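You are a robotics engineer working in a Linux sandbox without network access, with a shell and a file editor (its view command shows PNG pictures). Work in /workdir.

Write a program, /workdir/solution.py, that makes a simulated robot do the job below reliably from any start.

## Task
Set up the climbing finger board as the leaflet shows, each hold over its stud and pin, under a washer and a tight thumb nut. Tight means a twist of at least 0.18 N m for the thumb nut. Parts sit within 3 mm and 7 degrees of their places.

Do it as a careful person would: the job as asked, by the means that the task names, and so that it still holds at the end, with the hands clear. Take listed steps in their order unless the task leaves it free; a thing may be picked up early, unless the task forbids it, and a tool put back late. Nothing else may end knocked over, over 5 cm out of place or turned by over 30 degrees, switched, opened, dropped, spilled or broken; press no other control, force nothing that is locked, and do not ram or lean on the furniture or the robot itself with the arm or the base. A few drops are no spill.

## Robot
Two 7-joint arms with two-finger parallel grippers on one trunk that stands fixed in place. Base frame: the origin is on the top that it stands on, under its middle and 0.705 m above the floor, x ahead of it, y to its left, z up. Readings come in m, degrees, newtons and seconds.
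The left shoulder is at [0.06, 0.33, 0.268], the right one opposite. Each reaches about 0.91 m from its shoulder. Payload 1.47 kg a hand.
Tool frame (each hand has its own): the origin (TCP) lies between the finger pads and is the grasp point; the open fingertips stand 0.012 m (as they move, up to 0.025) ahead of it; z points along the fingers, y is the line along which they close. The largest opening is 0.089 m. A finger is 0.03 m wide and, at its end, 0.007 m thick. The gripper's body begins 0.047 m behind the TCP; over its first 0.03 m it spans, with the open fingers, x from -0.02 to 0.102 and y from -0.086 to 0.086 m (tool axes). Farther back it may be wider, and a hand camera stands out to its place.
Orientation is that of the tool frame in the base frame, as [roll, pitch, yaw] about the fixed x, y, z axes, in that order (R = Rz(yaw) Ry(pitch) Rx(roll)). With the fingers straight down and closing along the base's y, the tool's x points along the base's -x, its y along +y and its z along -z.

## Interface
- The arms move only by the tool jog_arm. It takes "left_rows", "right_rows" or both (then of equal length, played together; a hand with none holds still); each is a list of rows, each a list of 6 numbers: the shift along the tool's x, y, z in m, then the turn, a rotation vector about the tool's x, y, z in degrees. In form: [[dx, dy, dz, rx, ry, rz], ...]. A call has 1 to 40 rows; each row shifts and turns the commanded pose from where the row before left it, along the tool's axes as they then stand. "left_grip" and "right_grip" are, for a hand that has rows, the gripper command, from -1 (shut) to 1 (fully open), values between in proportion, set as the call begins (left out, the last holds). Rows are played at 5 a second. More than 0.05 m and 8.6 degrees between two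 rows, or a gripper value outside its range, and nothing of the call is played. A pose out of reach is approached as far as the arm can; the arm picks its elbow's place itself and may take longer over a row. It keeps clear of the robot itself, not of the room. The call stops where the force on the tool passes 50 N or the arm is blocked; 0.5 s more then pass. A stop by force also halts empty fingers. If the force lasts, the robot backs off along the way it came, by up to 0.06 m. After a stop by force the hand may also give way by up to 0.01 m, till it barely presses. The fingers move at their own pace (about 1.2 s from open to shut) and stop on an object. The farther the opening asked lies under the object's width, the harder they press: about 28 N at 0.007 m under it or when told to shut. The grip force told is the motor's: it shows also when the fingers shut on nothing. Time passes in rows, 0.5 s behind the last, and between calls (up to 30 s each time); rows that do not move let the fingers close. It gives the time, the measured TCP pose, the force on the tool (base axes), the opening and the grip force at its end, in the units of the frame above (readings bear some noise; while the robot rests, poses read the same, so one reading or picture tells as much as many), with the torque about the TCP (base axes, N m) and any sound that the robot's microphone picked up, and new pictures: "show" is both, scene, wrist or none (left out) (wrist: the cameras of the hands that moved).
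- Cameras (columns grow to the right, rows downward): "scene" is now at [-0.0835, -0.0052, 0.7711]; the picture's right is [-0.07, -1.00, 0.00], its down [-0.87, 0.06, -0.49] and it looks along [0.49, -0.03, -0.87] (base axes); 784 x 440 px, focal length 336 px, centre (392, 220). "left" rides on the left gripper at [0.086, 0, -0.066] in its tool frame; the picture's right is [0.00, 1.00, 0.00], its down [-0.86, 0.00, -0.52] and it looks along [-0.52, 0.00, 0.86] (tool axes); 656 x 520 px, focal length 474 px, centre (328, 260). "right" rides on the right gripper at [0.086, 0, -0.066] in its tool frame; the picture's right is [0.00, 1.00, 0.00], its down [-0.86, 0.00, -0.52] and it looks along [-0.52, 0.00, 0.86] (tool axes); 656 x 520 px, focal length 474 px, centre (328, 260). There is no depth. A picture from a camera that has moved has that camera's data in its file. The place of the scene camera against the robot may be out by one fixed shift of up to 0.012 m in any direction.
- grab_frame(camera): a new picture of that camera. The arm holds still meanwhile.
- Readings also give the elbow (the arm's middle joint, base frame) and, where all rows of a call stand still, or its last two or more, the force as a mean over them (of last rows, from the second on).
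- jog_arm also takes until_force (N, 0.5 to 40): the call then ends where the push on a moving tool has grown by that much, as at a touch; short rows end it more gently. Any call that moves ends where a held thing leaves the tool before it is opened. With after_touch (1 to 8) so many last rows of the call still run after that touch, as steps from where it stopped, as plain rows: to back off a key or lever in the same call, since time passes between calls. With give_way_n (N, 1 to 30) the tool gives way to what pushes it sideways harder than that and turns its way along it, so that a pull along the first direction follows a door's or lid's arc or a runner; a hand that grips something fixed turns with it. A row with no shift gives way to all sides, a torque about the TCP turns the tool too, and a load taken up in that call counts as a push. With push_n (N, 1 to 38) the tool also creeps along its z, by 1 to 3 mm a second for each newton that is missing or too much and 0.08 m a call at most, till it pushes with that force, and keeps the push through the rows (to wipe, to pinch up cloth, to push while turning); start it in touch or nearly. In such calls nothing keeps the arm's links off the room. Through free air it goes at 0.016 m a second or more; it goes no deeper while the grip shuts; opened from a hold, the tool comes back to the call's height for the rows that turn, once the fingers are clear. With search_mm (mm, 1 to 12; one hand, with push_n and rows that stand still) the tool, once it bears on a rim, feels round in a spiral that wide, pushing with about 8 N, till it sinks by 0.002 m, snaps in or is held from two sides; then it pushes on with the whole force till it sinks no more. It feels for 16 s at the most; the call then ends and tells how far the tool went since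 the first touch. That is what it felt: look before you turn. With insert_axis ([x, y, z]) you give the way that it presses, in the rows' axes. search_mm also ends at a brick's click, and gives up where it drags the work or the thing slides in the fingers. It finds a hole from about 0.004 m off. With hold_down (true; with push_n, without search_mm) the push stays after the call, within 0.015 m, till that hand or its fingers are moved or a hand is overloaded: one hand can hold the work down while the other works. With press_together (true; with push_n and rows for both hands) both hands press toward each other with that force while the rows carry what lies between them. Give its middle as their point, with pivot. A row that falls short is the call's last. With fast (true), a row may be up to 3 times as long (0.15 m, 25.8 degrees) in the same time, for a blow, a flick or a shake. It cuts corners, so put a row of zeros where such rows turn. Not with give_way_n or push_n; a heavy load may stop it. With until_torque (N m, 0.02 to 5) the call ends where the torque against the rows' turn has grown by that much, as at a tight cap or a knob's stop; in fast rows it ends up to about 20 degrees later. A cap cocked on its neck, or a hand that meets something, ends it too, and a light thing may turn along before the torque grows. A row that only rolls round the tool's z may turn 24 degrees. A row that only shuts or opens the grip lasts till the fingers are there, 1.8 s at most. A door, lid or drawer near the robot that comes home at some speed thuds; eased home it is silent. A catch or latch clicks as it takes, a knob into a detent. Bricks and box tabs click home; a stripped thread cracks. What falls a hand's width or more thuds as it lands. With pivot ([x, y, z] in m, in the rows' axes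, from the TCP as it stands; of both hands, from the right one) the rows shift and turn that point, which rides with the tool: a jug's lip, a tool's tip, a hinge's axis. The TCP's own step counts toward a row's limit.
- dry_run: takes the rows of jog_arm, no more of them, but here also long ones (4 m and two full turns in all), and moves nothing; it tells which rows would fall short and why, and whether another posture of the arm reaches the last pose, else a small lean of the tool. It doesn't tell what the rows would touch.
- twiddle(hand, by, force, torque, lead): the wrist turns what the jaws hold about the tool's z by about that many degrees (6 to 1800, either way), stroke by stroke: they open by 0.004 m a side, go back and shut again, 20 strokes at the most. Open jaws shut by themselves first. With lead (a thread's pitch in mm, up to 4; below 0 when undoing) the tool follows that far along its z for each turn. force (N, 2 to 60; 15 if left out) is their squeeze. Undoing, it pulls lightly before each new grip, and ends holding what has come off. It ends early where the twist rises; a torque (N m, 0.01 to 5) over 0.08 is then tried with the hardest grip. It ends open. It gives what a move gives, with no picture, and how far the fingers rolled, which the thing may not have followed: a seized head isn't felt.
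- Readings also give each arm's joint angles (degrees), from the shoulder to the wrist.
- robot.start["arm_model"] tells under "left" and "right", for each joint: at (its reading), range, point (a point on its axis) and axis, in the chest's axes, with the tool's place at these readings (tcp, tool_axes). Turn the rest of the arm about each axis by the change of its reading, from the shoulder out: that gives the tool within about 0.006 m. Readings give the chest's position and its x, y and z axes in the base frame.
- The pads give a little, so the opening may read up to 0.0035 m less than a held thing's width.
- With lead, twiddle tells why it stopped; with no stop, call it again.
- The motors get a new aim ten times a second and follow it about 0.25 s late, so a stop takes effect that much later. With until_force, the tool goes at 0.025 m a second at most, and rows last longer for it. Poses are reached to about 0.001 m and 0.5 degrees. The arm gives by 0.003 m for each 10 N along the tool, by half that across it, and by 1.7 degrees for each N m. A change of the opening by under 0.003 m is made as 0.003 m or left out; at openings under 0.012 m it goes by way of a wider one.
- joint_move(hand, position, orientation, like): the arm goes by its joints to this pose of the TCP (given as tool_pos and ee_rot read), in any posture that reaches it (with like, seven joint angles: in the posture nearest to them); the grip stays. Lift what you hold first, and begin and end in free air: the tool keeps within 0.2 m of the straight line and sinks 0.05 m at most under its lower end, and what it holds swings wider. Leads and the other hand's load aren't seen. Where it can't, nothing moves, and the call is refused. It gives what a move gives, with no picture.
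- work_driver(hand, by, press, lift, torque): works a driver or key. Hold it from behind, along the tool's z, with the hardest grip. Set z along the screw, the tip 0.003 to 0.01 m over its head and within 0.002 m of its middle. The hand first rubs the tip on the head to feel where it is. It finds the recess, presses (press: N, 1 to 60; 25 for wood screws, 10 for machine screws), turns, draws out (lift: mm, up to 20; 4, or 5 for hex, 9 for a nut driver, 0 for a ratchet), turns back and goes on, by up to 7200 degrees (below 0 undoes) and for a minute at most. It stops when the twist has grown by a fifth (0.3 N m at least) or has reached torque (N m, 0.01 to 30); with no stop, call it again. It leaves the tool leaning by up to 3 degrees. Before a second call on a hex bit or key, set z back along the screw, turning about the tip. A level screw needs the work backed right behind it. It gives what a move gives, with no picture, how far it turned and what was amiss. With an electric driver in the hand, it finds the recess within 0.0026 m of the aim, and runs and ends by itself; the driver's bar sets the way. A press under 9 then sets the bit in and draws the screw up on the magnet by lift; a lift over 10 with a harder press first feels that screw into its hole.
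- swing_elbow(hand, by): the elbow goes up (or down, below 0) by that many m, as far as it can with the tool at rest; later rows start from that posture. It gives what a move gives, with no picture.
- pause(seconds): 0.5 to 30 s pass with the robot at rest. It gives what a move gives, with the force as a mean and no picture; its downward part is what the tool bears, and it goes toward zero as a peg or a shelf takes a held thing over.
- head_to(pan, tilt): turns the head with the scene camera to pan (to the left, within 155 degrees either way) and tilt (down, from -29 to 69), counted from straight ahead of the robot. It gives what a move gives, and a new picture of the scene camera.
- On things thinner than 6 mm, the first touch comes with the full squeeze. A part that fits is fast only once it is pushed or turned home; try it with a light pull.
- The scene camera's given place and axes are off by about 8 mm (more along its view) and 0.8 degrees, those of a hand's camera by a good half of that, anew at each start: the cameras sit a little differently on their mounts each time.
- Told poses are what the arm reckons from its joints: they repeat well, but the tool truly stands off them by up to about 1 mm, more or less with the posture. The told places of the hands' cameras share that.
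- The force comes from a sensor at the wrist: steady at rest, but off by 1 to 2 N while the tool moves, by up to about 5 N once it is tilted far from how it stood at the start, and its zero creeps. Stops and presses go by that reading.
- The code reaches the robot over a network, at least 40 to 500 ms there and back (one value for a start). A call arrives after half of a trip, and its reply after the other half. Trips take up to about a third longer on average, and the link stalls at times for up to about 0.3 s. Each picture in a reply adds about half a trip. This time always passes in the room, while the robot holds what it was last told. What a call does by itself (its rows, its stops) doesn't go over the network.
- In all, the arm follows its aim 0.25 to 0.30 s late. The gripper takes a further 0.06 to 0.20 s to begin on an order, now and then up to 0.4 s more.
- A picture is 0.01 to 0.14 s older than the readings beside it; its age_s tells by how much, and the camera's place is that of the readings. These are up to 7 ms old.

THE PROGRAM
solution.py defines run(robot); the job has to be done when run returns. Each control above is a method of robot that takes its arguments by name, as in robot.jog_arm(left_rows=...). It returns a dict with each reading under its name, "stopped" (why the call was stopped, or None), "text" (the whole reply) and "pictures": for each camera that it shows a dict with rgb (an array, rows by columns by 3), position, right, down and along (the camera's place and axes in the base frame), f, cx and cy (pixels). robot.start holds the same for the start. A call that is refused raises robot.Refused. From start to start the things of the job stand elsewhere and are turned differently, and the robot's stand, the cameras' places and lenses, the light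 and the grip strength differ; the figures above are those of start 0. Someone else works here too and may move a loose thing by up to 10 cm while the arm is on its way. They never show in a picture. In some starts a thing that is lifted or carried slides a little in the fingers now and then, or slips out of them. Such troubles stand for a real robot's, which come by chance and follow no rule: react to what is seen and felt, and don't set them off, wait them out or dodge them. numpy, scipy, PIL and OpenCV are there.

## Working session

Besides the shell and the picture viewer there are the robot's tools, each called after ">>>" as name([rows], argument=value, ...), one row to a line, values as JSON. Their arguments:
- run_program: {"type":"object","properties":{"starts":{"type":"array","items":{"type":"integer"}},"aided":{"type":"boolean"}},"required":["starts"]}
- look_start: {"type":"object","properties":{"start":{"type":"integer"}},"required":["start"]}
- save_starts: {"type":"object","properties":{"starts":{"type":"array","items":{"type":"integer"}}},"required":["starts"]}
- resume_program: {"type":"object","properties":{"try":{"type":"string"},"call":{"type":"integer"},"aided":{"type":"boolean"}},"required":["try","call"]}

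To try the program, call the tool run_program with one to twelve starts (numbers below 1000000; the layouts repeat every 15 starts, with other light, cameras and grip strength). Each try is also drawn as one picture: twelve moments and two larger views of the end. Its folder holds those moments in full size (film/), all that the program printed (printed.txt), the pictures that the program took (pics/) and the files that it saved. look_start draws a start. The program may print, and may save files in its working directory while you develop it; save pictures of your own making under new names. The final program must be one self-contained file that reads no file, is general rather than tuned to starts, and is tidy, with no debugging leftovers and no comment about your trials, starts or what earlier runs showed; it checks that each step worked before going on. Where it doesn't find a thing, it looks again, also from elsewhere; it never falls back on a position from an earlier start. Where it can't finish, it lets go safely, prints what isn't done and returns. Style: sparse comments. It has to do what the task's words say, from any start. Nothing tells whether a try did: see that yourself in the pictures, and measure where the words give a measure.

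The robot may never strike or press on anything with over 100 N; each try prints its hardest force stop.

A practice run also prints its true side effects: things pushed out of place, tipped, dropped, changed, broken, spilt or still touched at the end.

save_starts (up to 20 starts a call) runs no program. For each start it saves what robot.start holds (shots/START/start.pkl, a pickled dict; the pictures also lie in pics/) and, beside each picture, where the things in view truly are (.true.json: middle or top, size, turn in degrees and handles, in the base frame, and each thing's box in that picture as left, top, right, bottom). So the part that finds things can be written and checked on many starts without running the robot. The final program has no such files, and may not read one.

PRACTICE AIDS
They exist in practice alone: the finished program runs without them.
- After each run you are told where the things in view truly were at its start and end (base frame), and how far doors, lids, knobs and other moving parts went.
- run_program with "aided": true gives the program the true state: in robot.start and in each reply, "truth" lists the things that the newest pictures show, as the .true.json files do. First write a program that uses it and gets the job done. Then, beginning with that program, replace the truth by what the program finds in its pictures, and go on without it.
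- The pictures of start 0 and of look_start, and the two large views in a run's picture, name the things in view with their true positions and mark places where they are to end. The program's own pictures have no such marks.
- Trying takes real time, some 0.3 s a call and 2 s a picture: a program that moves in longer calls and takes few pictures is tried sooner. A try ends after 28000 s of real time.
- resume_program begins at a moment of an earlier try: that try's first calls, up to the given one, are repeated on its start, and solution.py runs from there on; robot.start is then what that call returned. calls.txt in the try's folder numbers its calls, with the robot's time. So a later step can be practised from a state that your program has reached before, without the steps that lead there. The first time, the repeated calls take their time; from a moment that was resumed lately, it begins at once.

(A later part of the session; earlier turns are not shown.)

>>> run_program(starts=[82,69,76,66,57,58,59,63,68,70,71,75])

```text
start 82: the program ran to its end; ended at 1797 s after 720 calls; force stops 0; side effects: none; picture: runs/028_start82/film.png
truly, at the start (base frame, m): red climbing hold middle [0.279, -0.082, 0.02], turned 113.0 degrees; thick washer middle [0.683, 0.148, 0.018], turned 45.0 degrees; blue climbing hold middle [0.281, -0.265, 0.02], turned -63.0 degrees; thick washer middle [0.724, 0.19, 0.018], turned 45.0 degrees; yellow climbing hold middle [0.166, -0.187, 0.02], turned 45.0 degrees; thick washer middle [0.765, 0.231, 0.018], turned 45.0 degrees; green climbing hold middle [0.389, -0.211, 0.02], turned -170.0 degrees; thick washer middle [0.806, 0.272, 0.018], turned 45.0 degrees; dark finger rung middle [0.062, -0.186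, 0.017], turned 66.0 degrees; pale finger rung middle [0.145, -0.069, 0.016], turned -125.0 degrees; climbing peg middle [0.574, 0.518, 0.012], turned 47.0 degrees; climbing peg middle [0.593, 0.398, 0.044], turned 30.0 degrees; climbing peg middle [0.589, 0.313, 0.044], turned 112.0 degrees; thumb nut middle [0.822, 0.214, 0.013], turned 68.0 degrees; thumb nut middle [0.488, 0.331, 0.017], turned 17.0 degrees; thumb nut middle [0.719, 0.419, 0.013], turned 62.0 degrees
truly, at the end (base frame, m): red climbing hold middle [0.295, 0.055, 0.037], turned 45.0 degrees; blue climbing hold middle [0.451, 0.206, 0.037], turned 135.0 degrees; thick washer middle [0.456, 0.211, 0.05], turned 48.0 degrees; yellow climbing hold middle [0.384, -0.021, 0.037], turned -45.0 degrees; thick washer middle [0.377, -0.027, 0.05], turned 58.0 degrees; green climbing hold middle [0.534, 0.133, 0.037], turned -135.0 degrees; thick washer middle [0.53, 0.137, 0.05], turned 46.0 degrees; dark finger rung middle [0.36, 0.148, 0.036], turned -135.0 degrees; pale finger rung middle [0.398, 0.111, 0.033], turned -135.0 degrees; climbing peg middle [0.501, 0.064, 0.041], turned -79.0 degrees; climbing peg middle [0.444, 0.008, 0.041], turned 29.0 degrees; climbing peg middle [0.44, 0.069, 0.041], turned 112.0 degrees; thumb nut middle [0.53, 0.137, 0.06], turned 85.0 degrees; thumb nut middle [0.301, 0.049, 0.06], turned -7.0 degrees; thumb nut middle [0.378, -0.027, 0.06], turned 56.0 degrees; thumb nut middle [0.456, 0.211, 0.06], turned 145.0 degrees
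truly, parts that move: coffee mill drawer slides from 0 (shut) to 75 (open) mm: 0 at the start, 0 to 0 on the way, 0 at the end; coffee mill crank turns from 0 (shut) to 360 (open) degrees: 0 at the start, 0 to 0 on the way, 0 at the end

start 69: the program ran to its end; ended at 1996 s after 687 calls; force stops 0; side effects: none; picture: runs/028_start69/film.png
truly, at the start (base frame, m): red climbing hold middle [0.231, -0.107, 0.02], turned -141.0 degrees; thick washer middle [0.683, 0.148, 0.018], turned 45.0 degrees; blue climbing hold middle [0.272, -0.298, 0.02], turned 118.0 degrees; thick washer middle [0.724, 0.19, 0.018], turned 45.0 degrees; yellow climbing hold middle [0.166, -0.187, 0.02], turned 45.0 degrees; thick washer middle [0.765, 0.231, 0.018], turned 45.0 degrees; green climbing hold middle [0.307, -0.194, 0.02], turned 62.0 degrees; thick washer middle [0.806, 0.272, 0.018], turned 45.0 degrees; dark finger rung middle [0.131, -0.136, 0.019], turned -136.0 degrees; pale finger rung middle [0.092, -0.071, 0.016], turned 45.0 degrees; climbing peg middle [0.568, 0.388, 0.044], turned -76.0 degrees; climbing peg middle [0.463, 0.284, 0.035], turned 0.0 degrees; climbing peg middle [0.632, 0.3, 0.044], turned -107.0 degrees; thumb nut middle [0.771, 0.367, 0.013], turned 119.0 degrees; thumb nut middle [0.516, 0.346, 0.017], turned 166.0 degrees; thumb nut middle [0.619, 0.436, 0.017], turned 57.0 degrees
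truly, at the end (base frame, m): red climbing hold middle [0.294, 0.056, 0.037], turned 45.0 degrees; thick washer middle [0.3, 0.05, 0.05], turned 49.0 degrees; blue climbing hold middle [0.451, 0.206, 0.037], turned 135.0 degrees; thick washer middle [0.456, 0.212, 0.05], turned 51.0 degrees; yellow climbing hold middle [0.381, -0.021, 0.037], turned -45.0 degrees; thick washer middle [0.375, -0.027, 0.05], turned 49.0 degrees; green climbing hold middle [0.533, 0.133, 0.037], turned -135.0 degrees; thick washer middle [0.53, 0.137, 0.05], turned 43.0 degrees; dark finger rung middle [0.36, 0.149, 0.036], turned 45.0 degrees; pale finger rung middle [0.396, 0.112, 0.033], turned 44.0 degrees; climbing peg middle [0.438, 0.07, 0.041], turned -78.0 degrees; climbing peg middle [0.443, 0.008, 0.041], turned -6.0 degrees; climbing peg middle [0.5, 0.064, 0.041], turned -106.0 degrees; thumb nut middle [0.529, 0.137, 0.06], turned 30.0 degrees; thumb nut middle [0.3, 0.05, 0.06], turned 149.0 degrees; thumb nut middle [0.456, 0.211, 0.06], turned 61.0 degrees

start 76: the program ran to its end; ended at 1637 s after 670 calls; force stops 0; side effects: none; picture: runs/028_start76/film.png
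truly, at the start (base frame, m): thick washer middle [0.683, 0.148, 0.018], turned 45.0 degrees; blue climbing hold middle [0.226, -0.298, 0.02], turned 107.0 degrees; thick washer middle [0.724, 0.19, 0.018], turned 45.0 degrees; yellow climbing hold middle [0.166, -0.187, 0.02], turned 45.0 degrees; thick washer middle [0.765, 0.231, 0.018], turned 45.0 degrees; green climbing hold middle [0.352, -0.242, 0.02], turned 53.0 degrees; thick washer middle [0.806, 0.272, 0.018], turned 45.0 degrees; dark finger rung middle [0.175, -0.069, 0.019], turned 45.0 degrees; climbing peg middle [0.58, 0.279, 0.044], turned -154.0 degrees; climbing peg middle [0.696, 0.491, 0.012], turned -44.0 degrees; climbing peg middle [0.764, 0.288, 0.044], turned -80.0 degrees; thumb nut middle [0.659, 0.313, 0.017], turned -41.0 degrees; thumb nut middle [0.513, 0.337, 0.017], turned 165.0 degrees; thumb nut middle [0.672, 0.236, 0.017], turned 160.0 degrees; thumb nut middle [0.726, 0.374, 0.017], turned -4.0 degrees; finger board leaflet middle [0.239, 0.27, 0.133], turned 45.0 degrees
truly, at the end (base frame, m): red climbing hold middle [0.294, 0.057, 0.037], turned 45.0 degrees; thick washer middle [0.301, 0.05, 0.05], turned 43.0 degrees; blue climbing hold middle [0.451, 0.207, 0.037], turned 134.0 degrees; thick washer middle [0.456, 0.212, 0.05], turned 45.0 degrees; yellow climbing hold middle [0.383, -0.02, 0.037], turned -45.0 degrees; thick washer middle [0.376, -0.026, 0.05], turned 47.0 degrees; green climbing hold middle [0.533, 0.134, 0.037], turned -135.0 degrees; thick washer middle [0.53, 0.138, 0.05], turned 45.0 degrees; dark finger rung middle [0.36, 0.149, 0.036], turned 45.0 degrees; pale finger rung middle [0.397, 0.112, 0.033], turned -135.0 degrees; climbing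 peg middle [0.439, 0.07, 0.041], turned -147.0 degrees; climbing peg middle [0.5, 0.066, 0.041], turned -41.0 degrees; climbing peg middle [0.443, 0.009, 0.041], turned -78.0 degrees; thumb nut middle [0.456, 0.212, 0.06], turned -63.0 degrees; thumb nut middle [0.301, 0.051, 0.06], turned 147.0 degrees; thumb nut middle [0.377, -0.026, 0.06], turned 148.0 degrees
truly, parts that move: coffee mill drawer slides from 0 (shut) to 75 (open) mm: 0 at the start, 0 to 0 on the way, 0 at the end; coffee mill crank turns from 0 (shut) to 360 (open) degrees: 0 at the start, 0 to 0 on the way, 0 at the end

start 66: the program ran to its end; ended at 114 s after 80 calls; force stops 0; side effects: none; picture: runs/028_start66/film.png
truly, at the start (base frame, m): red climbing hold middle [0.212, -0.029, 0.02], turned 150.0 degrees; thick washer middle [0.683, 0.148, 0.018], turned 45.0 degrees; blue climbing hold middle [0.333, -0.246, 0.02], turned 114.0 degrees; thick washer middle [0.724, 0.19, 0.018], turned 45.0 degrees; yellow climbing hold middle [0.166, -0.187, 0.02], turned 45.0 degrees; thick washer middle [0.765, 0.231, 0.018], turned 45.0 degrees; green climbing hold middle [0.413, -0.191, 0.019], turned -149.0 degrees; thick washer middle [0.806, 0.272, 0.018], turned 45.0 degrees; dark finger rung middle [0.122, -0.132, 0.019], turned 62.0 degrees; pale finger rung middle [0.092, -0.071, 0.016], turned 45.0 degrees; climbing peg middle [0.585, 0.327, 0.044], turned -147.0 degrees; climbing peg middle [0.783, 0.308, 0.044], turned 168.0 degrees; climbing peg middle [0.641, 0.446, 0.044], turned 75.0 degrees; thumb nut middle [0.611, 0.266, 0.017], turned 11.0 degrees; thumb nut middle [0.559, 0.238, 0.017], turned -33.0 degrees; thumb nut middle [0.791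, 0.183, 0.013], turned -125.0 degrees
truly, at the end (base frame, m): red climbing hold middle [0.212, -0.029, 0.02], turned 150.0 degrees; thick washer middle [0.683, 0.148, 0.018], turned 45.0 degrees; blue climbing hold middle [0.333, -0.246, 0.02], turned 114.0 degrees; thick washer middle [0.724, 0.19, 0.018], turned 45.0 degrees; yellow climbing hold middle [0.166, -0.187, 0.02], turned 45.0 degrees; thick washer middle [0.765, 0.231, 0.018], turned 45.0 degrees; green climbing hold middle [0.413, -0.191, 0.019], turned -149.0 degrees; thick washer middle [0.806, 0.272, 0.018], turned 45.0 degrees; dark finger rung middle [0.122, -0.132, 0.019], turned 62.0 degrees; pale finger rung middle [0.092, -0.071, 0.016], turned 45.0 degrees; climbing peg middle [0.585, 0.327, 0.044], turned -147.0 degrees; climbing peg middle [0.783, 0.308, 0.044], turned 168.0 degrees; climbing peg middle [0.641, 0.446, 0.044], turned 75.0 degrees; thumb nut middle [0.611, 0.266, 0.017], turned 11.0 degrees; thumb nut middle [0.559, 0.238, 0.017], turned -33.0 degrees; thumb nut middle [0.791, 0.183, 0.013], turned -125.0 degrees
Stopped: the leaflet was not found. Not done: the whole set-up.

start 57: the program ran to its end; ended at 1805 s after 678 calls; force stops 0; side effects: none; picture: runs/028_start57/film.png
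truly, at the start (base frame, m): red climbing hold middle [0.253, -0.106, 0.02], turned 53.0 degrees; blue climbing hold middle [0.427, -0.171, 0.017], turned -122.0 degrees; yellow climbing hold middle [0.166, -0.187, 0.02], turned 45.0 degrees; green climbing hold middle [0.336, -0.237, 0.02], turned -74.0 degrees; dark finger rung middle [0.085, -0.13, 0.019], turned 98.0 degrees; pale finger rung middle [0.223, -0.327, 0.016], turned 126.0 degrees; climbing peg middle [0.605, 0.483, 0.044], turned -110.0 degrees; climbing peg middle [0.636, 0.358, 0.044], turned -107.0 degrees; climbing peg middle [0.759, 0.308, 0.044], turned -107.0 degrees; thumb nut middle [0.61, 0.247, 0.017], turned 115.0 degrees; thumb nut middle [0.677, 0.284, 0.017], turned -152.0 degrees; thumb nut middle [0.741, 0.128, 0.01], turned -1.0 degrees; thumb nut middle [0.518, 0.267, 0.017], turned 42.0 degrees; coffee dripper middle [0.616, 0.767, 0.159], turned -55.0 degrees; coffee carafe middle [0.618, 0.764, 0.058], turned -55.0 degrees; coffee pad middle [0.654, 0.654, 0.018], turned 135.0 degrees
truly, at the end (base frame, m): red climbing hold middle [0.293, 0.056, 0.037], turned 44.0 degrees; blue climbing hold middle [0.449, 0.205, 0.037], turned 135.0 degrees; yellow climbing hold middle [0.38, -0.021, 0.037], turned -45.0 degrees; thick washer middle [0.374, -0.028, 0.05], turned 47.0 degrees; green climbing hold middle [0.531, 0.132, 0.037], turned -135.0 degrees; thick washer middle [0.528, 0.136, 0.05], turned 48.0 degrees; dark finger rung middle [0.359, 0.148, 0.036], turned -136.0 degrees; pale finger rung middle [0.395, 0.111, 0.033], turned 45.0 degrees; climbing peg middle [0.437, 0.069, 0.041], turned -105.0 degrees; climbing peg middle [0.441, 0.008, 0.041], turned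 -102.0 degrees; climbing peg middle [0.498, 0.064, 0.041], turned -106.0 degrees; thumb nut middle [0.454, 0.21, 0.06], turned 88.0 degrees; thumb nut middle [0.374, -0.027, 0.06], turned -153.0 degrees; thumb nut middle [0.528, 0.136, 0.06], turned -23.0 degrees; thumb nut middle [0.298, 0.049, 0.06], turned 15.0 degrees; coffee dripper middle [0.616, 0.767, 0.159], turned -55.0 degrees

start 58: the program ran to its end; ended at 2045 s after 739 calls; force stops 0; side effects: none; picture: runs/028_start58/film.png
truly, at the start (base frame, m): red climbing hold middle [0.253, -0.106, 0.02], turned 53.0 degrees; thick washer middle [0.683, 0.148, 0.018], turned 45.0 degrees; blue climbing hold middle [0.3, -0.251, 0.02], turned -27.0 degrees; thick washer middle [0.724, 0.19, 0.018], turned 45.0 degrees; yellow climbing hold middle [0.166, -0.187, 0.02], turned 45.0 degrees; thick washer middle [0.765, 0.231, 0.018], turned 45.0 degrees; green climbing hold middle [0.405, -0.187, 0.02], turned 6.0 degrees; thick washer middle [0.806, 0.272, 0.018], turned 45.0 degrees; dark finger rung middle [0.175, -0.069, 0.019], turned 45.0 degrees; pale finger rung middle [0.092, -0.071, 0.016], turned 45.0 degrees; climbing peg middle [0.728, 0.11, 0.035], turned -104.0 degrees; climbing peg middle [0.615, 0.219, 0.044], turned 123.0 degrees; climbing peg middle [0.805, 0.38, 0.012], turned -44.0 degrees; thumb nut middle [0.505, 0.402, 0.01], turned -80.0 degrees; thumb nut middle [0.573, 0.257, 0.017], turned -89.0 degrees; thumb nut middle [0.703, 0.253, 0.017], turned 130.0 degrees
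truly, at the end (base frame, m): red climbing hold middle [0.294, 0.055, 0.037], turned 45.0 degrees; blue climbing hold middle [0.449, 0.207, 0.037], turned 136.0 degrees; thick washer middle [0.454, 0.212, 0.05], turned 45.0 degrees; yellow climbing hold middle [0.382, -0.021, 0.037], turned -45.0 degrees; thick washer middle [0.377, -0.027, 0.05], turned 95.0 degrees; green climbing hold middle [0.532, 0.134, 0.037], turned -135.0 degrees; thick washer middle [0.529, 0.138, 0.05], turned 45.0 degrees; dark finger rung middle [0.359, 0.148, 0.036], turned -135.0 degrees; pale finger rung middle [0.396, 0.111, 0.033], turned 45.0 degrees; climbing peg middle [0.443, 0.009, 0.041], turned -116.0 degrees; climbing peg middle [0.438, 0.07, 0.041], turned 113.0 degrees; climbing peg middle [0.499, 0.065, 0.041], turned -169.0 degrees; thumb nut middle [0.3, 0.049, 0.06], turned -95.0 degrees; thumb nut middle [0.454, 0.212, 0.06], turned -91.0 degrees; thumb nut middle [0.377, -0.027, 0.06], turned 115.0 degrees; thumb nut middle [0.529, 0.138, 0.06], turned 148.0 degrees

start 59: the program ran to its end; ended at 1614 s after 650 calls; force stops 0; side effects: none; picture: runs/028_start59/film.png
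truly, at the start (base frame, m): red climbing hold middle [0.25, -0.065, 0.02], turned -23.0 degrees; thick washer middle [0.683, 0.148, 0.018], turned 45.0 degrees; thick washer middle [0.724, 0.19, 0.018], turned 45.0 degrees; thick washer middle [0.765, 0.231, 0.018], turned 45.0 degrees; thick washer middle [0.806, 0.272, 0.018], turned 45.0 degrees; dark finger rung middle [0.077, -0.156, 0.019], turned -124.0 degrees; pale finger rung middle [0.092, -0.071, 0.016], turned 45.0 degrees; climbing peg middle [0.79, 0.16, 0.035], turned 56.0 degrees; climbing peg middle [0.795, 0.322, 0.044], turned 114.0 degrees; climbing peg middle [0.532, 0.252, 0.044], turned -47.0 degrees; thumb nut middle [0.728, 0.375, 0.017], turned -148.0 degrees; thumb nut middle [0.492, 0.314, 0.017], turned -26.0 degrees; thumb nut middle [0.538, 0.344, 0.017], turned 59.0 degrees; thumb nut middle [0.649, 0.494, 0.01], turned -103.0 degrees; finger board leaflet middle [0.239, 0.27, 0.133], turned 45.0 degrees; finger board middle [0.416, 0.093, 0.033], turned 45.0 degrees
truly, at the end (base frame, m): red climbing hold middle [0.292, 0.057, 0.037], turned 44.0 degrees; thick washer middle [0.299, 0.051, 0.05], turned 47.0 degrees; blue climbing hold middle [0.45, 0.207, 0.037], turned 135.0 degrees; thick washer middle [0.455, 0.211, 0.05], turned 49.0 degrees; yellow climbing hold middle [0.38, -0.021, 0.037], turned -46.0 degrees; thick washer middle [0.374, -0.027, 0.05], turned 48.0 degrees; green climbing hold middle [0.532, 0.133, 0.037], turned -135.0 degrees; thick washer middle [0.529, 0.136, 0.05], turned 41.0 degrees; dark finger rung middle [0.359, 0.149, 0.036], turned 44.0 degrees; pale finger rung middle [0.396, 0.112, 0.033], turned 44.0 degrees; climbing peg middle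 [0.498, 0.065, 0.041], turned 58.0 degrees; climbing peg middle [0.441, 0.008, 0.041], turned 114.0 degrees; climbing peg middle [0.437, 0.069, 0.041], turned -43.0 degrees; thumb nut middle [0.529, 0.136, 0.06], turned -155.0 degrees; thumb nut middle [0.299, 0.051, 0.06], turned -36.0 degrees; thumb nut middle [0.455, 0.211, 0.06], turned 61.0 degrees
truly, parts that move: coffee mill crank turns from 0 (shut) to 360 (open) degrees: 0 at the start, 0 to 0 on the way, 0 at the end; coffee mill drawer slides from 0 (shut) to 75 (open) mm: 0 at the start, 0 to 0 on the way, 0 at the end

start 63: the program ran to its end; ended at 1689 s after 688 calls; force stops 0; side effects: none; picture: runs/028_start63/film.png
truly, at the start (base frame, m): red climbing hold middle [0.253, -0.106, 0.02], turned 53.0 degrees; thick washer middle [0.683, 0.148, 0.018], turned 45.0 degrees; blue climbing hold middle [0.278, -0.263, 0.02], turned 132.0 degrees; thick washer middle [0.724, 0.19, 0.018], turned 45.0 degrees; yellow climbing hold middle [0.166, -0.187, 0.02], turned 45.0 degrees; thick washer middle [0.765, 0.231, 0.018], turned 45.0 degrees; green climbing hold middle [0.413, -0.196, 0.019], turned 8.0 degrees; thick washer middle [0.806, 0.272, 0.018], turned 45.0 degrees; dark finger rung middle [0.175, -0.069, 0.019], turned 45.0 degrees; pale finger rung middle [0.092, -0.071, 0.016], turned 45.0 degrees; climbing peg middle [0.509, 0.297, 0.044], turned 129.0 degrees; climbing peg middle [0.786, 0.321, 0.044], turned 144.0 degrees; climbing peg middle [0.657, 0.346, 0.044], turned -132.0 degrees; thumb nut middle [0.658, 0.108, 0.01], turned -78.0 degrees; thumb nut middle [0.63, 0.187, 0.017], turned 108.0 degrees; thumb nut middle [0.583, 0.247,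 0.017], turned 169.0 degrees
truly, at the end (base frame, m): red climbing hold middle [0.293, 0.055, 0.037], turned 45.0 degrees; thick washer middle [0.3, 0.049, 0.05], turned 47.0 degrees; blue climbing hold middle [0.449, 0.206, 0.037], turned 135.0 degrees; thick washer middle [0.454, 0.212, 0.05], turned 51.0 degrees; yellow climbing hold middle [0.381, -0.022, 0.037], turned -45.0 degrees; thick washer middle [0.376, -0.027, 0.05], turned 52.0 degrees; green climbing hold middle [0.532, 0.133, 0.037], turned -135.0 degrees; thick washer middle [0.528, 0.137, 0.05], turned 43.0 degrees; dark finger rung middle [0.358, 0.148, 0.036], turned 45.0 degrees; pale finger rung middle [0.395, 0.111, 0.033], turned -135.0 degrees; climbing peg middle [0.438, 0.069, 0.041], turned 100.0 degrees; climbing peg middle [0.499, 0.065, 0.041], turned 142.0 degrees; climbing peg middle [0.442, 0.009, 0.041], turned -133.0 degrees; thumb nut middle [0.528, 0.137, 0.06], turned -93.0 degrees; thumb nut middle [0.376, -0.027, 0.06], turned 86.0 degrees; thumb nut middle [0.454, 0.211, 0.06], turned 146.0 degrees

start 68: the program ran to its end; ended at 1623 s after 646 calls; force stops 0; side effects: none; picture: runs/028_start68/film.png
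truly, at the start (base frame, m): red climbing hold middle [0.253, -0.106, 0.02], turned 53.0 degrees; thick washer middle [0.683, 0.148, 0.018], turned 45.0 degrees; blue climbing hold middle [0.228, -0.236, 0.02], turned -56.0 degrees; thick washer middle [0.724, 0.19, 0.018], turned 45.0 degrees; yellow climbing hold middle [0.166, -0.187, 0.02], turned 45.0 degrees; thick washer middle [0.765, 0.231, 0.018], turned 45.0 degrees; green climbing hold middle [0.377, -0.212, 0.02], turned -150.0 degrees; thick washer middle [0.806, 0.272, 0.018], turned 45.0 degrees; dark finger rung middle [0.175, -0.069, 0.019], turned 45.0 degrees; pale finger rung middle [0.081, -0.136, 0.016], turned 171.0 degrees; climbing peg middle [0.652, 0.335, 0.044], turned 17.0 degrees; climbing peg middle [0.599, 0.155, 0.034], turned -60.0 degrees; thumb nut middle [0.615, 0.492, 0.017], turned -116.0 degrees; thumb nut middle [0.71, 0.097, 0.01], turned -33.0 degrees; thumb nut middle [0.625, 0.291, 0.017], turned -75.0 degrees; thumb nut middle [0.581, 0.444, 0.017], turned 7.0 degrees
truly, at the end (base frame, m): red climbing hold middle [0.293, 0.056, 0.037], turned 45.0 degrees; blue climbing hold middle [0.449, 0.206, 0.037], turned 135.0 degrees; thick washer middle [0.454, 0.211, 0.05], turned 67.0 degrees; yellow climbing hold middle [0.382, -0.021, 0.037], turned -45.0 degrees; thick washer middle [0.376, -0.027, 0.05], turned 48.0 degrees; green climbing hold middle [0.532, 0.133, 0.037], turned -135.0 degrees; thick washer middle [0.528, 0.137, 0.05], turned 45.0 degrees; dark finger rung middle [0.358, 0.148, 0.036], turned 45.0 degrees; pale finger rung middle [0.395, 0.112, 0.033], turned 45.0 degrees; climbing peg middle [0.498, 0.065, 0.041], turned -63.0 degrees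; climbing peg middle [0.437, 0.069, 0.041], turned 22.0 degrees; climbing peg middle [0.442, 0.008, 0.041], turned -94.0 degrees; thumb nut middle [0.454, 0.211, 0.06], turned -127.0 degrees; thumb nut middle [0.528, 0.137, 0.06], turned -35.0 degrees; thumb nut middle [0.375, -0.027, 0.06], turned -97.0 degrees; thumb nut middle [0.299, 0.049, 0.06], turned -5.0 degrees
truly, parts that move: coffee mill drawer slides from 0 (shut) to 75 (open) mm: 0 at the start, 0 to 0 on the way, 0 at the end

start 70: the program ran to its end; ended at 1646 s after 638 calls; force stops 0; side effects: none; picture: runs/028_start70/film.png
truly, at the start (base frame, m): red climbing hold middle [0.231, -0.04, 0.02], turned -55.0 degrees; thick washer middle [0.694, 0.14, 0.018], turned 45.0 degrees; blue climbing hold middle [0.035, -0.171, 0.017], turned 149.0 degrees; thick washer middle [0.735, 0.182, 0.018], turned 45.0 degrees; yellow climbing hold middle [0.166, -0.187, 0.02], turned 45.0 degrees; thick washer middle [0.776, 0.223, 0.018], turned 45.0 degrees; green climbing hold middle [0.373, -0.2, 0.02], turned -152.0 degrees; thick washer middle [0.817, 0.264, 0.018], turned 45.0 degrees; dark finger rung middle [0.27, -0.249, 0.019], turned -30.0 degrees; pale finger rung middle [0.182, -0.278, 0.016], turned -128.0 degrees; climbing peg middle [0.634, 0.387, 0.044], turned -85.0 degrees; climbing peg middle [0.573, 0.389, 0.044], turned 41.0 degrees; climbing peg middle [0.766, 0.355, 0.044], turned 144.0 degrees; thumb nut middle [0.637, 0.471, 0.017], turned 25.0 degrees; thumb nut middle [0.612, 0.257, 0.017], turned 153.0 degrees; thumb nut middle [0.502, 0.304, 0.017], turned 69.0 degrees
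truly, at the end (base frame, m): red climbing hold middle [0.292, 0.055, 0.037], turned 45.0 degrees; blue climbing hold middle [0.448, 0.205, 0.037], turned 135.0 degrees; thick washer middle [0.454, 0.21, 0.05], turned 46.0 degrees; yellow climbing hold middle [0.381, -0.023, 0.037], turned -45.0 degrees; green climbing hold middle [0.532, 0.133, 0.037], turned -135.0 degrees; thick washer middle [0.528, 0.136, 0.05], turned 45.0 degrees; dark finger rung middle [0.358, 0.147, 0.036], turned 45.0 degrees; pale finger rung middle [0.394, 0.11, 0.033], turned 45.0 degrees; climbing peg middle [0.442, 0.008, 0.041], turned -85.0 degrees; climbing peg middle [0.437, 0.068, 0.041], turned 4.0 degrees; climbing peg middle [0.498, 0.064, 0.041], turned 141.0 degrees; thumb nut middle [0.375, -0.028, 0.06], turned 22.0 degrees; thumb nut middle [0.454, 0.21, 0.06], turned 145.0 degrees; thumb nut middle [0.299, 0.048, 0.06], turned -1.0 degrees; thumb nut middle [0.528, 0.136, 0.06], turned 3.0 degrees; coffee dripper middle [0.616, 0.767, 0.159], turned -55.0 degrees

start 71: the program ran to its end; ended at 1670 s after 686 calls; force stops 0; side effects: none; picture: runs/028_start71/film.png
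truly, at the start (base frame, m): red climbing hold middle [0.235, -0.106, 0.02], turned 103.0 degrees; thick washer middle [0.683, 0.148, 0.018], turned 45.0 degrees; blue climbing hold middle [0.268, -0.311, 0.02], turned 97.0 degrees; thick washer middle [0.724, 0.19, 0.018], turned 45.0 degrees; yellow climbing hold middle [0.166, -0.187, 0.02], turned 45.0 degrees; thick washer middle [0.765, 0.231, 0.018], turned 45.0 degrees; green climbing hold middle [0.357, -0.228, 0.02], turned 5.0 degrees; thick washer middle [0.806, 0.272, 0.018], turned 45.0 degrees; dark finger rung middle [0.126, -0.045, 0.019], turned 146.0 degrees; pale finger rung middle [0.074, -0.143, 0.016], turned -109.0 degrees; climbing peg middle [0.578, 0.455, 0.044], turned -28.0 degrees; climbing peg middle [0.632, 0.365, 0.044], turned -104.0 degrees; climbing peg middle [0.505, 0.281, 0.044], turned 4.0 degrees; thumb nut middle [0.682, 0.302, 0.017], turned 93.0 degrees; thumb nut middle [0.631, 0.156, 0.017], turned 128.0 degrees; thumb nut middle [0.711, 0.364, 0.017], turned -18.0 degrees
truly, at the end (base frame, m): red climbing hold middle [0.29, 0.056, 0.037], turned 45.0 degrees; thick washer middle [0.297, 0.05, 0.05], turned 48.0 degrees; blue climbing hold middle [0.449, 0.205, 0.037], turned 134.0 degrees; thick washer middle [0.454, 0.21, 0.05], turned 41.0 degrees; yellow climbing hold middle [0.379, -0.022, 0.037], turned -47.0 degrees; thick washer middle [0.373, -0.028, 0.05], turned 47.0 degrees; green climbing hold middle [0.531, 0.132, 0.037], turned -136.0 degrees; thick washer middle [0.527, 0.135, 0.05], turned 46.0 degrees; dark finger rung middle [0.357, 0.148, 0.036], turned -136.0 degrees; pale finger rung middle [0.394, 0.111, 0.033], turned -135.0 degrees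; climbing peg middle [0.439, 0.008, 0.041], turned -36.0 degrees; climbing peg middle [0.496, 0.063, 0.041], turned -105.0 degrees; climbing peg middle [0.435, 0.068, 0.041], turned 5.0 degrees; thumb nut middle [0.454, 0.21, 0.06], turned 85.0 degrees; thumb nut middle [0.297, 0.05, 0.06], turned 118.0 degrees; thumb nut middle [0.373, -0.027, 0.06], turned -36.0 degrees
truly, parts that move: coffee mill crank turns from 0 (shut) to 360 (open) degrees: 0 at the start, 0 to 0 on the way, 0 at the end; coffee mill drawer slides from 0 (shut) to 75 (open) mm: 0 at the start, 0 to 0 on the way, 0 at the end

start 75: the program ran to its end; ended at 1942 s after 739 calls; force stops 0; side effects: none; picture: runs/028_start75/film.png
truly, at the start (base frame, m): red climbing hold middle [0.221, -0.08, 0.02], turned 178.0 degrees; thick washer middle [0.683, 0.148, 0.018], turned 45.0 degrees; blue climbing hold middle [0.184, -0.289, 0.02], turned 22.0 degrees; thick washer middle [0.724, 0.19, 0.018], turned 45.0 degrees; yellow climbing hold middle [0.138, -0.207, 0.02], turned 46.0 degrees; thick washer middle [0.765, 0.231, 0.018], turned 45.0 degrees; green climbing hold middle [0.275, -0.221, 0.02], turned -40.0 degrees; thick washer middle [0.806, 0.272, 0.018], turned 45.0 degrees; dark finger rung middle [0.096, -0.132, 0.019], turned 45.0 degrees; pale finger rung middle [0.062, -0.091, 0.016], turned 46.0 degrees; climbing peg middle [0.562, 0.38, 0.044], turned -5.0 degrees; climbing peg middle [0.44, 0.291, 0.013], turned -49.0 degrees; climbing peg middle [0.588, 0.21, 0.044], turned 156.0 degrees; thumb nut middle [0.626, 0.443, 0.017], turned -30.0 degrees; thumb nut middle [0.581, 0.479, 0.01], turned -57.0 degrees; thumb nut middle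 [0.859, 0.284, 0.011], turned -118.0 degrees
truly, at the end (base frame, m): red climbing hold middle [0.294, 0.056, 0.037], turned 45.0 degrees; blue climbing hold middle [0.451, 0.206, 0.037], turned 135.0 degrees; thick washer middle [0.455, 0.211, 0.05], turned 50.0 degrees; yellow climbing hold middle [0.382, -0.022, 0.037], turned -45.0 degrees; thick washer middle [0.377, -0.027, 0.05], turned 50.0 degrees; green climbing hold middle [0.533, 0.133, 0.037], turned -135.0 degrees; thick washer middle [0.529, 0.137, 0.05], turned 45.0 degrees; dark finger rung middle [0.359, 0.148, 0.036], turned 45.0 degrees; pale finger rung middle [0.396, 0.111, 0.033], turned -135.0 degrees; climbing peg middle [0.439, 0.069, 0.041], turned -1.0 degrees; climbing peg middle [0.5, 0.065, 0.041], turned -96.0 degrees; climbing peg middle [0.443, 0.008, 0.041], turned 156.0 degrees; thumb nut middle [0.377, -0.027, 0.06], turned -30.0 degrees; thumb nut middle [0.3, 0.049, 0.06], turned -64.0 degrees; thumb nut middle [0.529, 0.137, 0.06], turned -121.0 degrees; thumb nut middle [0.455, 0.211, 0.06], turned 179.0 degrees
truly, parts that move: coffee mill crank turns from 0 (shut) to 360 (open) degrees: 0 at the start, 0 to 0 on the way, 0 at the end
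```

```bash
cd /workdir; ls runs/028_start66 runs/028_start66/pics | head -60; cat runs/028_start66/printed.txt; cat src/h_survey.py
```

```text
runs/028_start66:
calls.txt
film
film.png
pics
printed.txt
solution.py

runs/028_start66/pics:
000_left.json
000_left.png
000_right.json
000_right.png
000_scene.json
000_scene.png
006_right.json
006_right.png
008_right.json
008_right.png
011_right.json
011_right.png
013_right.json
013_right.png
016_right.json
016_right.png
018_right.json
018_right.png
021_right.json
021_right.png
023_right.json
023_right.png
026_right.json
026_right.png
028_right.json
028_right.png
031_right.json
031_right.png
033_right.json
033_right.png
038_right.json
038_right.png
040_right.json
040_right.png
043_right.json
043_right.png
045_right.json
045_right.png
048_right.json
048_right.png
050_right.json
050_right.png
053_right.json
053_right.png
055_right.json
055_right.png
058_right.json
058_right.png
060_right.json
060_right.png
062_right.json
Stopped: the leaflet was not found. Not done: the whole set-up.
# ---------------------------------------------------------------- getting to know the bench

STOCK = {**{shape: 1 for shape in [*RUNGS.values(), *HOLDS.values()]}, WASHER: 4, NUT: 4, PEG: 3}
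PLAN_MIDDLE, PLAN_SCALE = (0.134, 0.0443), 0.314    # the panel "from above" on the leaflet's face
LEAFLET_FACE = pose(turn(0, 59.8), (0, 0, 0.0055))
PEG_SEAT = 6 * MM
NUT_START = 7.5 * MM    # a nut rests this far over its seat until it is turned


def around(slant, first=0, count=8):
    return [(first + 360 * k / count, slant) for k in range(count)]


def paper_share(views, leaflet):
    """How white the worse of the two side margins of a leaflet in that place would be."""
    shares = []
    for side in (-1, 1):
        strip = [(side * x, y, 0) for x in (0.19, 0.2) for y in np.arange(0.01, 0.25, 0.01)]
        margin = apply(leaflet @ LEAFLET_FACE, strip)
        seen = [view.sample(view.likeness("white"), view.project(margin))[view.shows(view.project(margin))]
                for view in views]
        shares.append(np.concatenate(seen + [np.zeros(8)]).mean())
    return min(shares)


def read_plan(view, leaflet):
    """The steps as (shape, pose on the board) that the leaflet's last panel shows, or None."""
    face = leaflet @ LEAFLET_FACE @ flat_pose(*PLAN_MIDDLE, 0)
    shifts = np.array([(x, y, 0) for x in range(-6, 7) for y in range(-6, 7)]) * MM

    def sampled(image, points):
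        drawn = np.array(points) * MM * PLAN_SCALE
        return view.sample(image, view.project(apply(face, drawn + shifts[:, None]))).mean(1)

    rings = [circle(18, 12, (x, y, 0)) for x, y, _ in STUDS]
    coloured = np.max([view.likeness(colour) for colour in HOLDS], 0)
    pegs = np.array([sampled(view.likeness("purple"), circle(6, 4, (x, y, 0))) for x, y in PEG_HOLES])
    k = (sum(sampled(coloured, ring) for ring in rings) + np.sort(pegs, 0)[-3:].sum(0)).argmax()
    pegs, paper = pegs[:, k], sampled(view.smooth, [(x, y, 0) for x in (-185, 185) for y in (-50, 50)])[k]
    tints = np.float32([[sampled(view.smooth, ring)[k] / paper for ring in rings]])
    off_hue = np.abs(wrapped(cv2.cvtColor(tints, cv2.COLOR_RGB2HSV)[0, :, :1] - [COLOURS[c][0] for c in HOLDS]))
    colours = [list(HOLDS)[i] for i in off_hue.argmin(1)]
    if len(set(colours)) < 4 or off_hue.min(1).max() > 30 or np.sort(pegs)[-3] < np.sort(pegs)[-4] + 0.2:
        return None
    light = [sampled(view.smooth.mean(2), [(x, y, 0) for x in (-12, 0, 12)])[k] for y in DOWEL_ROWS]
    on_board = lambda x, y, z, yaw=0: flat_pose(x * MM, y * MM, z, yaw)
    washer_level = BOARD_TOP + HOLDS["red"].height
    return ([(shape, on_board(0, DOWEL_ROWS[i], BOARD_TOP)) for shape, i in zip(RUNGS.values(), np.argsort(light))]
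            + [(HOLDS[colour], on_board(x, y, BOARD_TOP, yaw)) for colour, (x, y, yaw) in zip(colours, STUDS)]
            + [(WASHER, on_board(x, y, washer_level)) for x, y, _ in STUDS]
            + [(NUT, on_board(x, y, washer_level + WASHER.height)) for x, y, _ in STUDS]
            + [(PEG, on_board(*PEG_HOLES[i], PEG_SEAT)) for i in sorted(np.argsort(pegs)[-3:])])


class Bench:
    """Keeps track of the board, the leaflet and the parts."""

    def __init__(self, robot):
        self.room = Room()
        self.arms = [Arm(robot, hand, self.room) for hand in ("right", "left")]
        self.arms[0].other, self.arms[1].other = self.arms[::-1]
        self.steps = None
        self.board_doubted = False

    def nearest_arm(self, point):
        return min(self.arms, key=lambda arm: np.linalg.norm(arm.kin.shoulder[:2] - point[:2]))

    def seek_board(self):
        for arm in self.arms:
            side = np.sign(arm.kin.shoulder[1])
            for x, y in ((0.42, 0.03), (0.42, 0.25), (0.62, 0.1), (0.25, 0.1), (0.45, -0.18), (0.62, 0.35)):
                view = arm.observe(np.array([x, y * side, 0]), 0.5, [(0, 0), (90 * side, 15), (180, 15)])
                board = find_board(view) if view else None
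                if board is not None:
                    return arm, flat_pose(*board[:2, 3], 0, heading(board[:, 0]))
            arm.park()
        raise Trouble("the finger board was not found")

    def seek_leaflet(self, arm, board):
        """Looks across the board to each of its sides; returns the pictures and the leaflet's pose."""
        for side in (90, 0, 180, -90):
            way, views = heading(board[:, 0]) + side, []
            target = board[:3, 3] + turn(2, way) @ (0.2, 0, 0.1)
            for slant, aside in ((35, 0), (25, -35), (25, 35)):
                views += filter(None, [arm.observe(target, 0.5, [(way + 180 + aside, slant)])])
                fits = find_panels(LEAFLET, views, board) if len(views) > 1 else []
                fits = [f for f in fits if apply(inv(f.pose), views[0].eye)[1] < 0 and paper_share(views, f.pose) > 0.5]
                found = max(fits, key=lambda f: f.score * f.seen, default=None)
                if found and found.score > 0.5:
                    return views, found.pose
        raise Trouble("the leaflet was not found")

    def calibrate(self, arm):
        """Finds the camera's true mount, and with it the board's place, from pictures of the peg holes."""
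        board = self.room.board
        target, yaw = apply(board, (0, -0.04, BOARD_TOP)), heading(board[:, 0])
        views = []
        for reach, bearing, slant, roll in ((0.26, 0, 0, -90), (0.22, -90, 35, -90), (0.22, 0, 35, 0),
                                            (0.24, 90, 20, 90), (0.22, 180, 35, 180), (0.24, -90, 20, 135),
                                            (0.24, 45, 25, -135), (0.24, 135, 25, -45), (0.3, 0, 0, 45)):
            stations = [(yaw + bearing + more, slant) for more in (0, 20, -20)]
            views += filter(None, [arm.observe(target, reach, stations, [yaw + roll + more for more in (0, 20, -20)])])
            if len(views) >= 6:
                arm.mount = MOUNT
                starts = [T for T in map(find_board, views[:3]) if T is not None]
                start = flat_pose(*np.mean(starts, 0)[:2, 3], 0, heading(starts[0][:, 0])) if starts else board
                found = fit(BOARD, start, views, (8, 8, 0.35, 0.03, 0.03, 2), reaches=(22, 16, 10, 6, 4, 2.5, 2, 2),
                            calibrate=True)
                if found.holes > 0.8:
                    arm.calibrated = True
                    return self.room.set_board(found.pose)
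        raise Trouble(f"the {arm.hand} camera could not be calibrated")

    def read_leaflet(self, arm):
        leaflet = self.room.leaflet
        target = apply(leaflet @ LEAFLET_FACE, (*PLAN_MIDDLE, 0))
        facing = heading(-leaflet[:, 1])
        for reach, aside, slant in ((0.26, 0, 45), (0.22, -25, 40), (0.3, 25, 40), (0.2, 0, 35)):
            view = arm.observe(target, reach, [(facing + aside + more, slant) for more in (0, -15, 15)])
            self.steps = view and read_plan(view, fit(LEAFLET, leaflet, [view], (3, 3, 1, 0.3, 0.3, 0.5)).pose)
            if self.steps:
                return
        raise Trouble("the leaflet could not be read")

    def survey(self):
        """Finds the board, the leaflet and the parts; returns the steps that the leaflet shows."""
        for arm in self.arms:
            arm.must_jog(shifted(arm.tcp, UP * max(0.36 - arm.tcp[2, 3], 0)), opening=FULL_OPENING)
        self.arms[1].park()
        first, board = self.seek_board()
        self.room.set_board(board)
        views, self.room.leaflet = self.seek_leaflet(first, board)
        for arm in (first, first.other):
            arm.other.park()
            self.calibrate(arm)
            if arm is first:
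                self.room.leaflet = fit(LEAFLET, self.room.leaflet, views, (8, 8, 0.3, 0.01, 0.01, 2)).pose
                self.read_leaflet(arm)
                for each in self.arms:
                    each.fence()
            self.survey_side(arm)
        for shape, count in STOCK.items():
            self.hunt(shape, count, 4)
        return self.steps

    def survey_side(self, arm):
        """Looks over the bench at the end of the board that is nearer to this arm."""
        board = self.room.board
        side = np.sign((arm.kin.shoulder - arm.other.kin.shoulder) @ board[:3, 0])
        yaw, views = heading(board[:, 0]), []
        for x, y, bearing in ((0.17, -0.1, -90), (0.17, 0.1, -45), (0.36, 0.1, 90), (0.36, -0.13, 180),
                              (0.24, -0.15, 135), (0.32, -0.02, 0)):
            target = apply(board, (side * x, y, 0))
            stations = [(yaw + 90 - side * (90 - bearing) + more, 15) for more in (0, 40, -40)]
            view = arm.observe(target, 0.38, stations) or arm.observe(target, 0.38, around(30))
            views += filter(None, [view])
        if len(views) < 2:
            raise Trouble(f"the {arm.hand} camera cannot look over the bench")
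        sightings = self.sightings(views)
        self.find_tray(arm, views, sightings)
        self.admit(sightings)

    def find_tray(self, arm, views, sightings):
        """Takes the mat or tray that best fits the pictures and the parts that they show."""
        room = self.room

        def merit(score, *tray):
            room.set_tray(arm.hand, *tray)
            return score + 0.08 * sum(room.bears(Part(f.shape, room.settled(f.shape, f.pose))) for f in sightings)

        options = []
        for found in find_panels(MAT, views, room.board):
            if found.score > 0.4:
                trays = [fit(TRAY, found.pose @ flat_pose(0, 0, 0, turned), views, (3, 3, 0.1, 0.02, 0.02, 1),
                             reaches=(3, 2)) for turned in (0, 180)]
                options += [(found.score + 0.2, MAT, found.pose)]
                options += [(found.score + tray.holes, TRAY, tray.pose) for tray in trays]
        note('trays', sorted(((round(merit(*o), 2), round(o[0], 2), o[1].name, (o[2][:2, 3] * 1e3).round().tolist()) for o in options), reverse=True)[:4])  #D
        if options:
            room.set_tray(arm.hand, *max(options, key=lambda option: merit(*option))[1:])

    def follow_board(self, views, reaches=(16, 10, 6, 4, 2.5, 2), start=None):
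        """Updates the place of the board, which lies loose and creeps as it is worked on."""
        start = self.room.board if start is None else start
        start = flat_pose(*start[:2, 3], 0, heading(start[:, 0]))
        found = fit(Assembly(self.room), start, views, (4, 4, 0.7, 0.05, 0.05, 1.5), reaches=reaches)
        note('board', show(found.pose), 'sc %.2f seen %.2f' % (found.score, found.seen))  #D
        self.board_doubted = found.score < 0.45
        if not self.board_doubted:
            self.room.set_board(found.pose)

    def survey_board(self):
        """Pictures of the whole board, whose place is updated from them."""
        middle = apply(self.room.board, UP * BOARD_TOP)
        arm = self.nearest_arm(middle)
        self.take_turn(arm)
        views = self.views_of(arm, middle, 0.34)
        if not views:
            raise Trouble("the finger board cannot be looked over")
        for start in [self.room.board] + [T for T in map(find_board, views) if T is not None]:
            self.follow_board(views, (30, 20, 12, 8, 5, 3, 2), start)
            if not self.board_doubted:
                return views
        raise Lost("the finger board is no longer where it was")

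    def sightings(self, views):
        """Checks the known parts against new pictures, and returns the fits of the others that these show.

        A part that is not where it was stays on the list, in doubt, until it turns up.
        """
        others = []
        for shape, count in STOCK.items():
            parts = [part for part in self.room.parts if part.shape is shape]
            for part in parts:
                showing = [view for view in views if view.sees(part.middle, 25)]
                if showing and not part.placed:
                    found = refit(shape, part.pose, showing, (3, 3, 2, 4, 4, 6), (8, 5, 3, 2))
                    part.doubted = not found.convincing
                    if found.convincing and len(showing) > 1:
                        part.move(self.room.settled(shape, found.pose))
            sure = [part.pose for part in parts if not part.doubted]
            if len(sure) < count:
                others += find_parts(shape, views, sure)
        return others

    def admit(self, sightings):
        """Takes each sighting that could be real for a part in doubt, or else for one that was not yet seen."""
        for found in sightings:
            new = Part(found.shape, self.room.settled(found.shape, found.pose))
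            if not self.room.bears(new):
                continue
            alike = [part for part in self.room.parts if part.shape is new.shape]
            away = {part: np.linalg.norm(part.middle - new.middle) for part in alike if part.doubted}
            complete = len(alike) >= STOCK[new.shape]
            if away and (complete or min(away.values()) < 0.11):
                part = min(away, key=away.get)
                part.move(new.pose)
                part.doubted = False
            elif not complete:
                self.room.parts.append(new)

    def views_of(self, arm, point, reach):
        """Pictures of one place from three sides."""
        first = heading(arm.kin.shoulder - point)
        views = [arm.observe(point, reach, [(first + bearing + more, slant) for more in (0, 30, -30)])
                 for bearing, slant in ((0, 8), (-70, 25), (70, 25))]
        return list(filter(None, views))

    def look_around(self, point, reach=0.3):
        arm = self.nearest_arm(point)
        self.take_turn(arm)
        views = self.views_of(arm, point, reach)
        if len(views) > 1:
            if self.room.on_board(point):
                self.follow_board(views)
            self.admit(self.sightings(views))
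        note('look_around', point, len(views), [(p.shape.name, p.middle * 1e3) for p in self.room.parts if p.doubted], len(self.room.parts))  #D

    def find_doubted(self):
        """Looks again for each part that was moved, let go or missed since the last time."""
        if self.board_doubted:
            self.survey_board()
        for part in self.room.parts:
            for reach in (0.27, 0.42):
                if part.doubted and part.sought is not part.pose:
                    self.look_around(part.middle, reach)
            part.sought = part.pose if part.doubted else None

    def loose(self, shape):
        return [part for part in self.room.parts if part.shape is shape and not part.placed and not part.doubted]

    def hunt(self, shape, wanted=1, looks=None):
        """Looks for missing parts where they were last seen, and then all over the bench."""
        board = self.room.board
        lost = [part.middle * (1, 1, 0) for part in self.room.parts if part.shape is shape and part.doubted]
        home = apply(board, (-0.3 if shape in [*HOLDS.values(), *RUNGS.values()] else 0.3, 0, 0))
        places = [apply(board, (x, y, 0)) for x in np.arange(-0.48, 0.5, 0.16) for y in (-0.17, 0.03, 0.2)]
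        places = [p for p in places if self.room.clearance(p) > 0.03]
        places.sort(key=lambda p: min(np.linalg.norm(p - q) for q in lost + [home]))
        for point in (lost + places)[:looks]:
            if len(self.loose(shape)) < wanted:
                self.look_around(point)

    def seek(self, shape):
        """Sees to it that a loose part of that kind is known."""
        self.hunt(shape, looks=4)
        for arm in self.arms:
            if not self.loose(shape):
                self.take_turn(arm)
                self.survey_side(arm)
        self.hunt(shape)
        if not self.loose(shape):
            raise Lost(f"a {shape.name} is nowhere to be seen")

    def take_turn(self, arm):
        arm.other.park()
        arm.rise()
        if not arm.load and arm.opening < FULL_OPENING - 4 * MM:
            arm.set_opening(FULL_OPENING)
```

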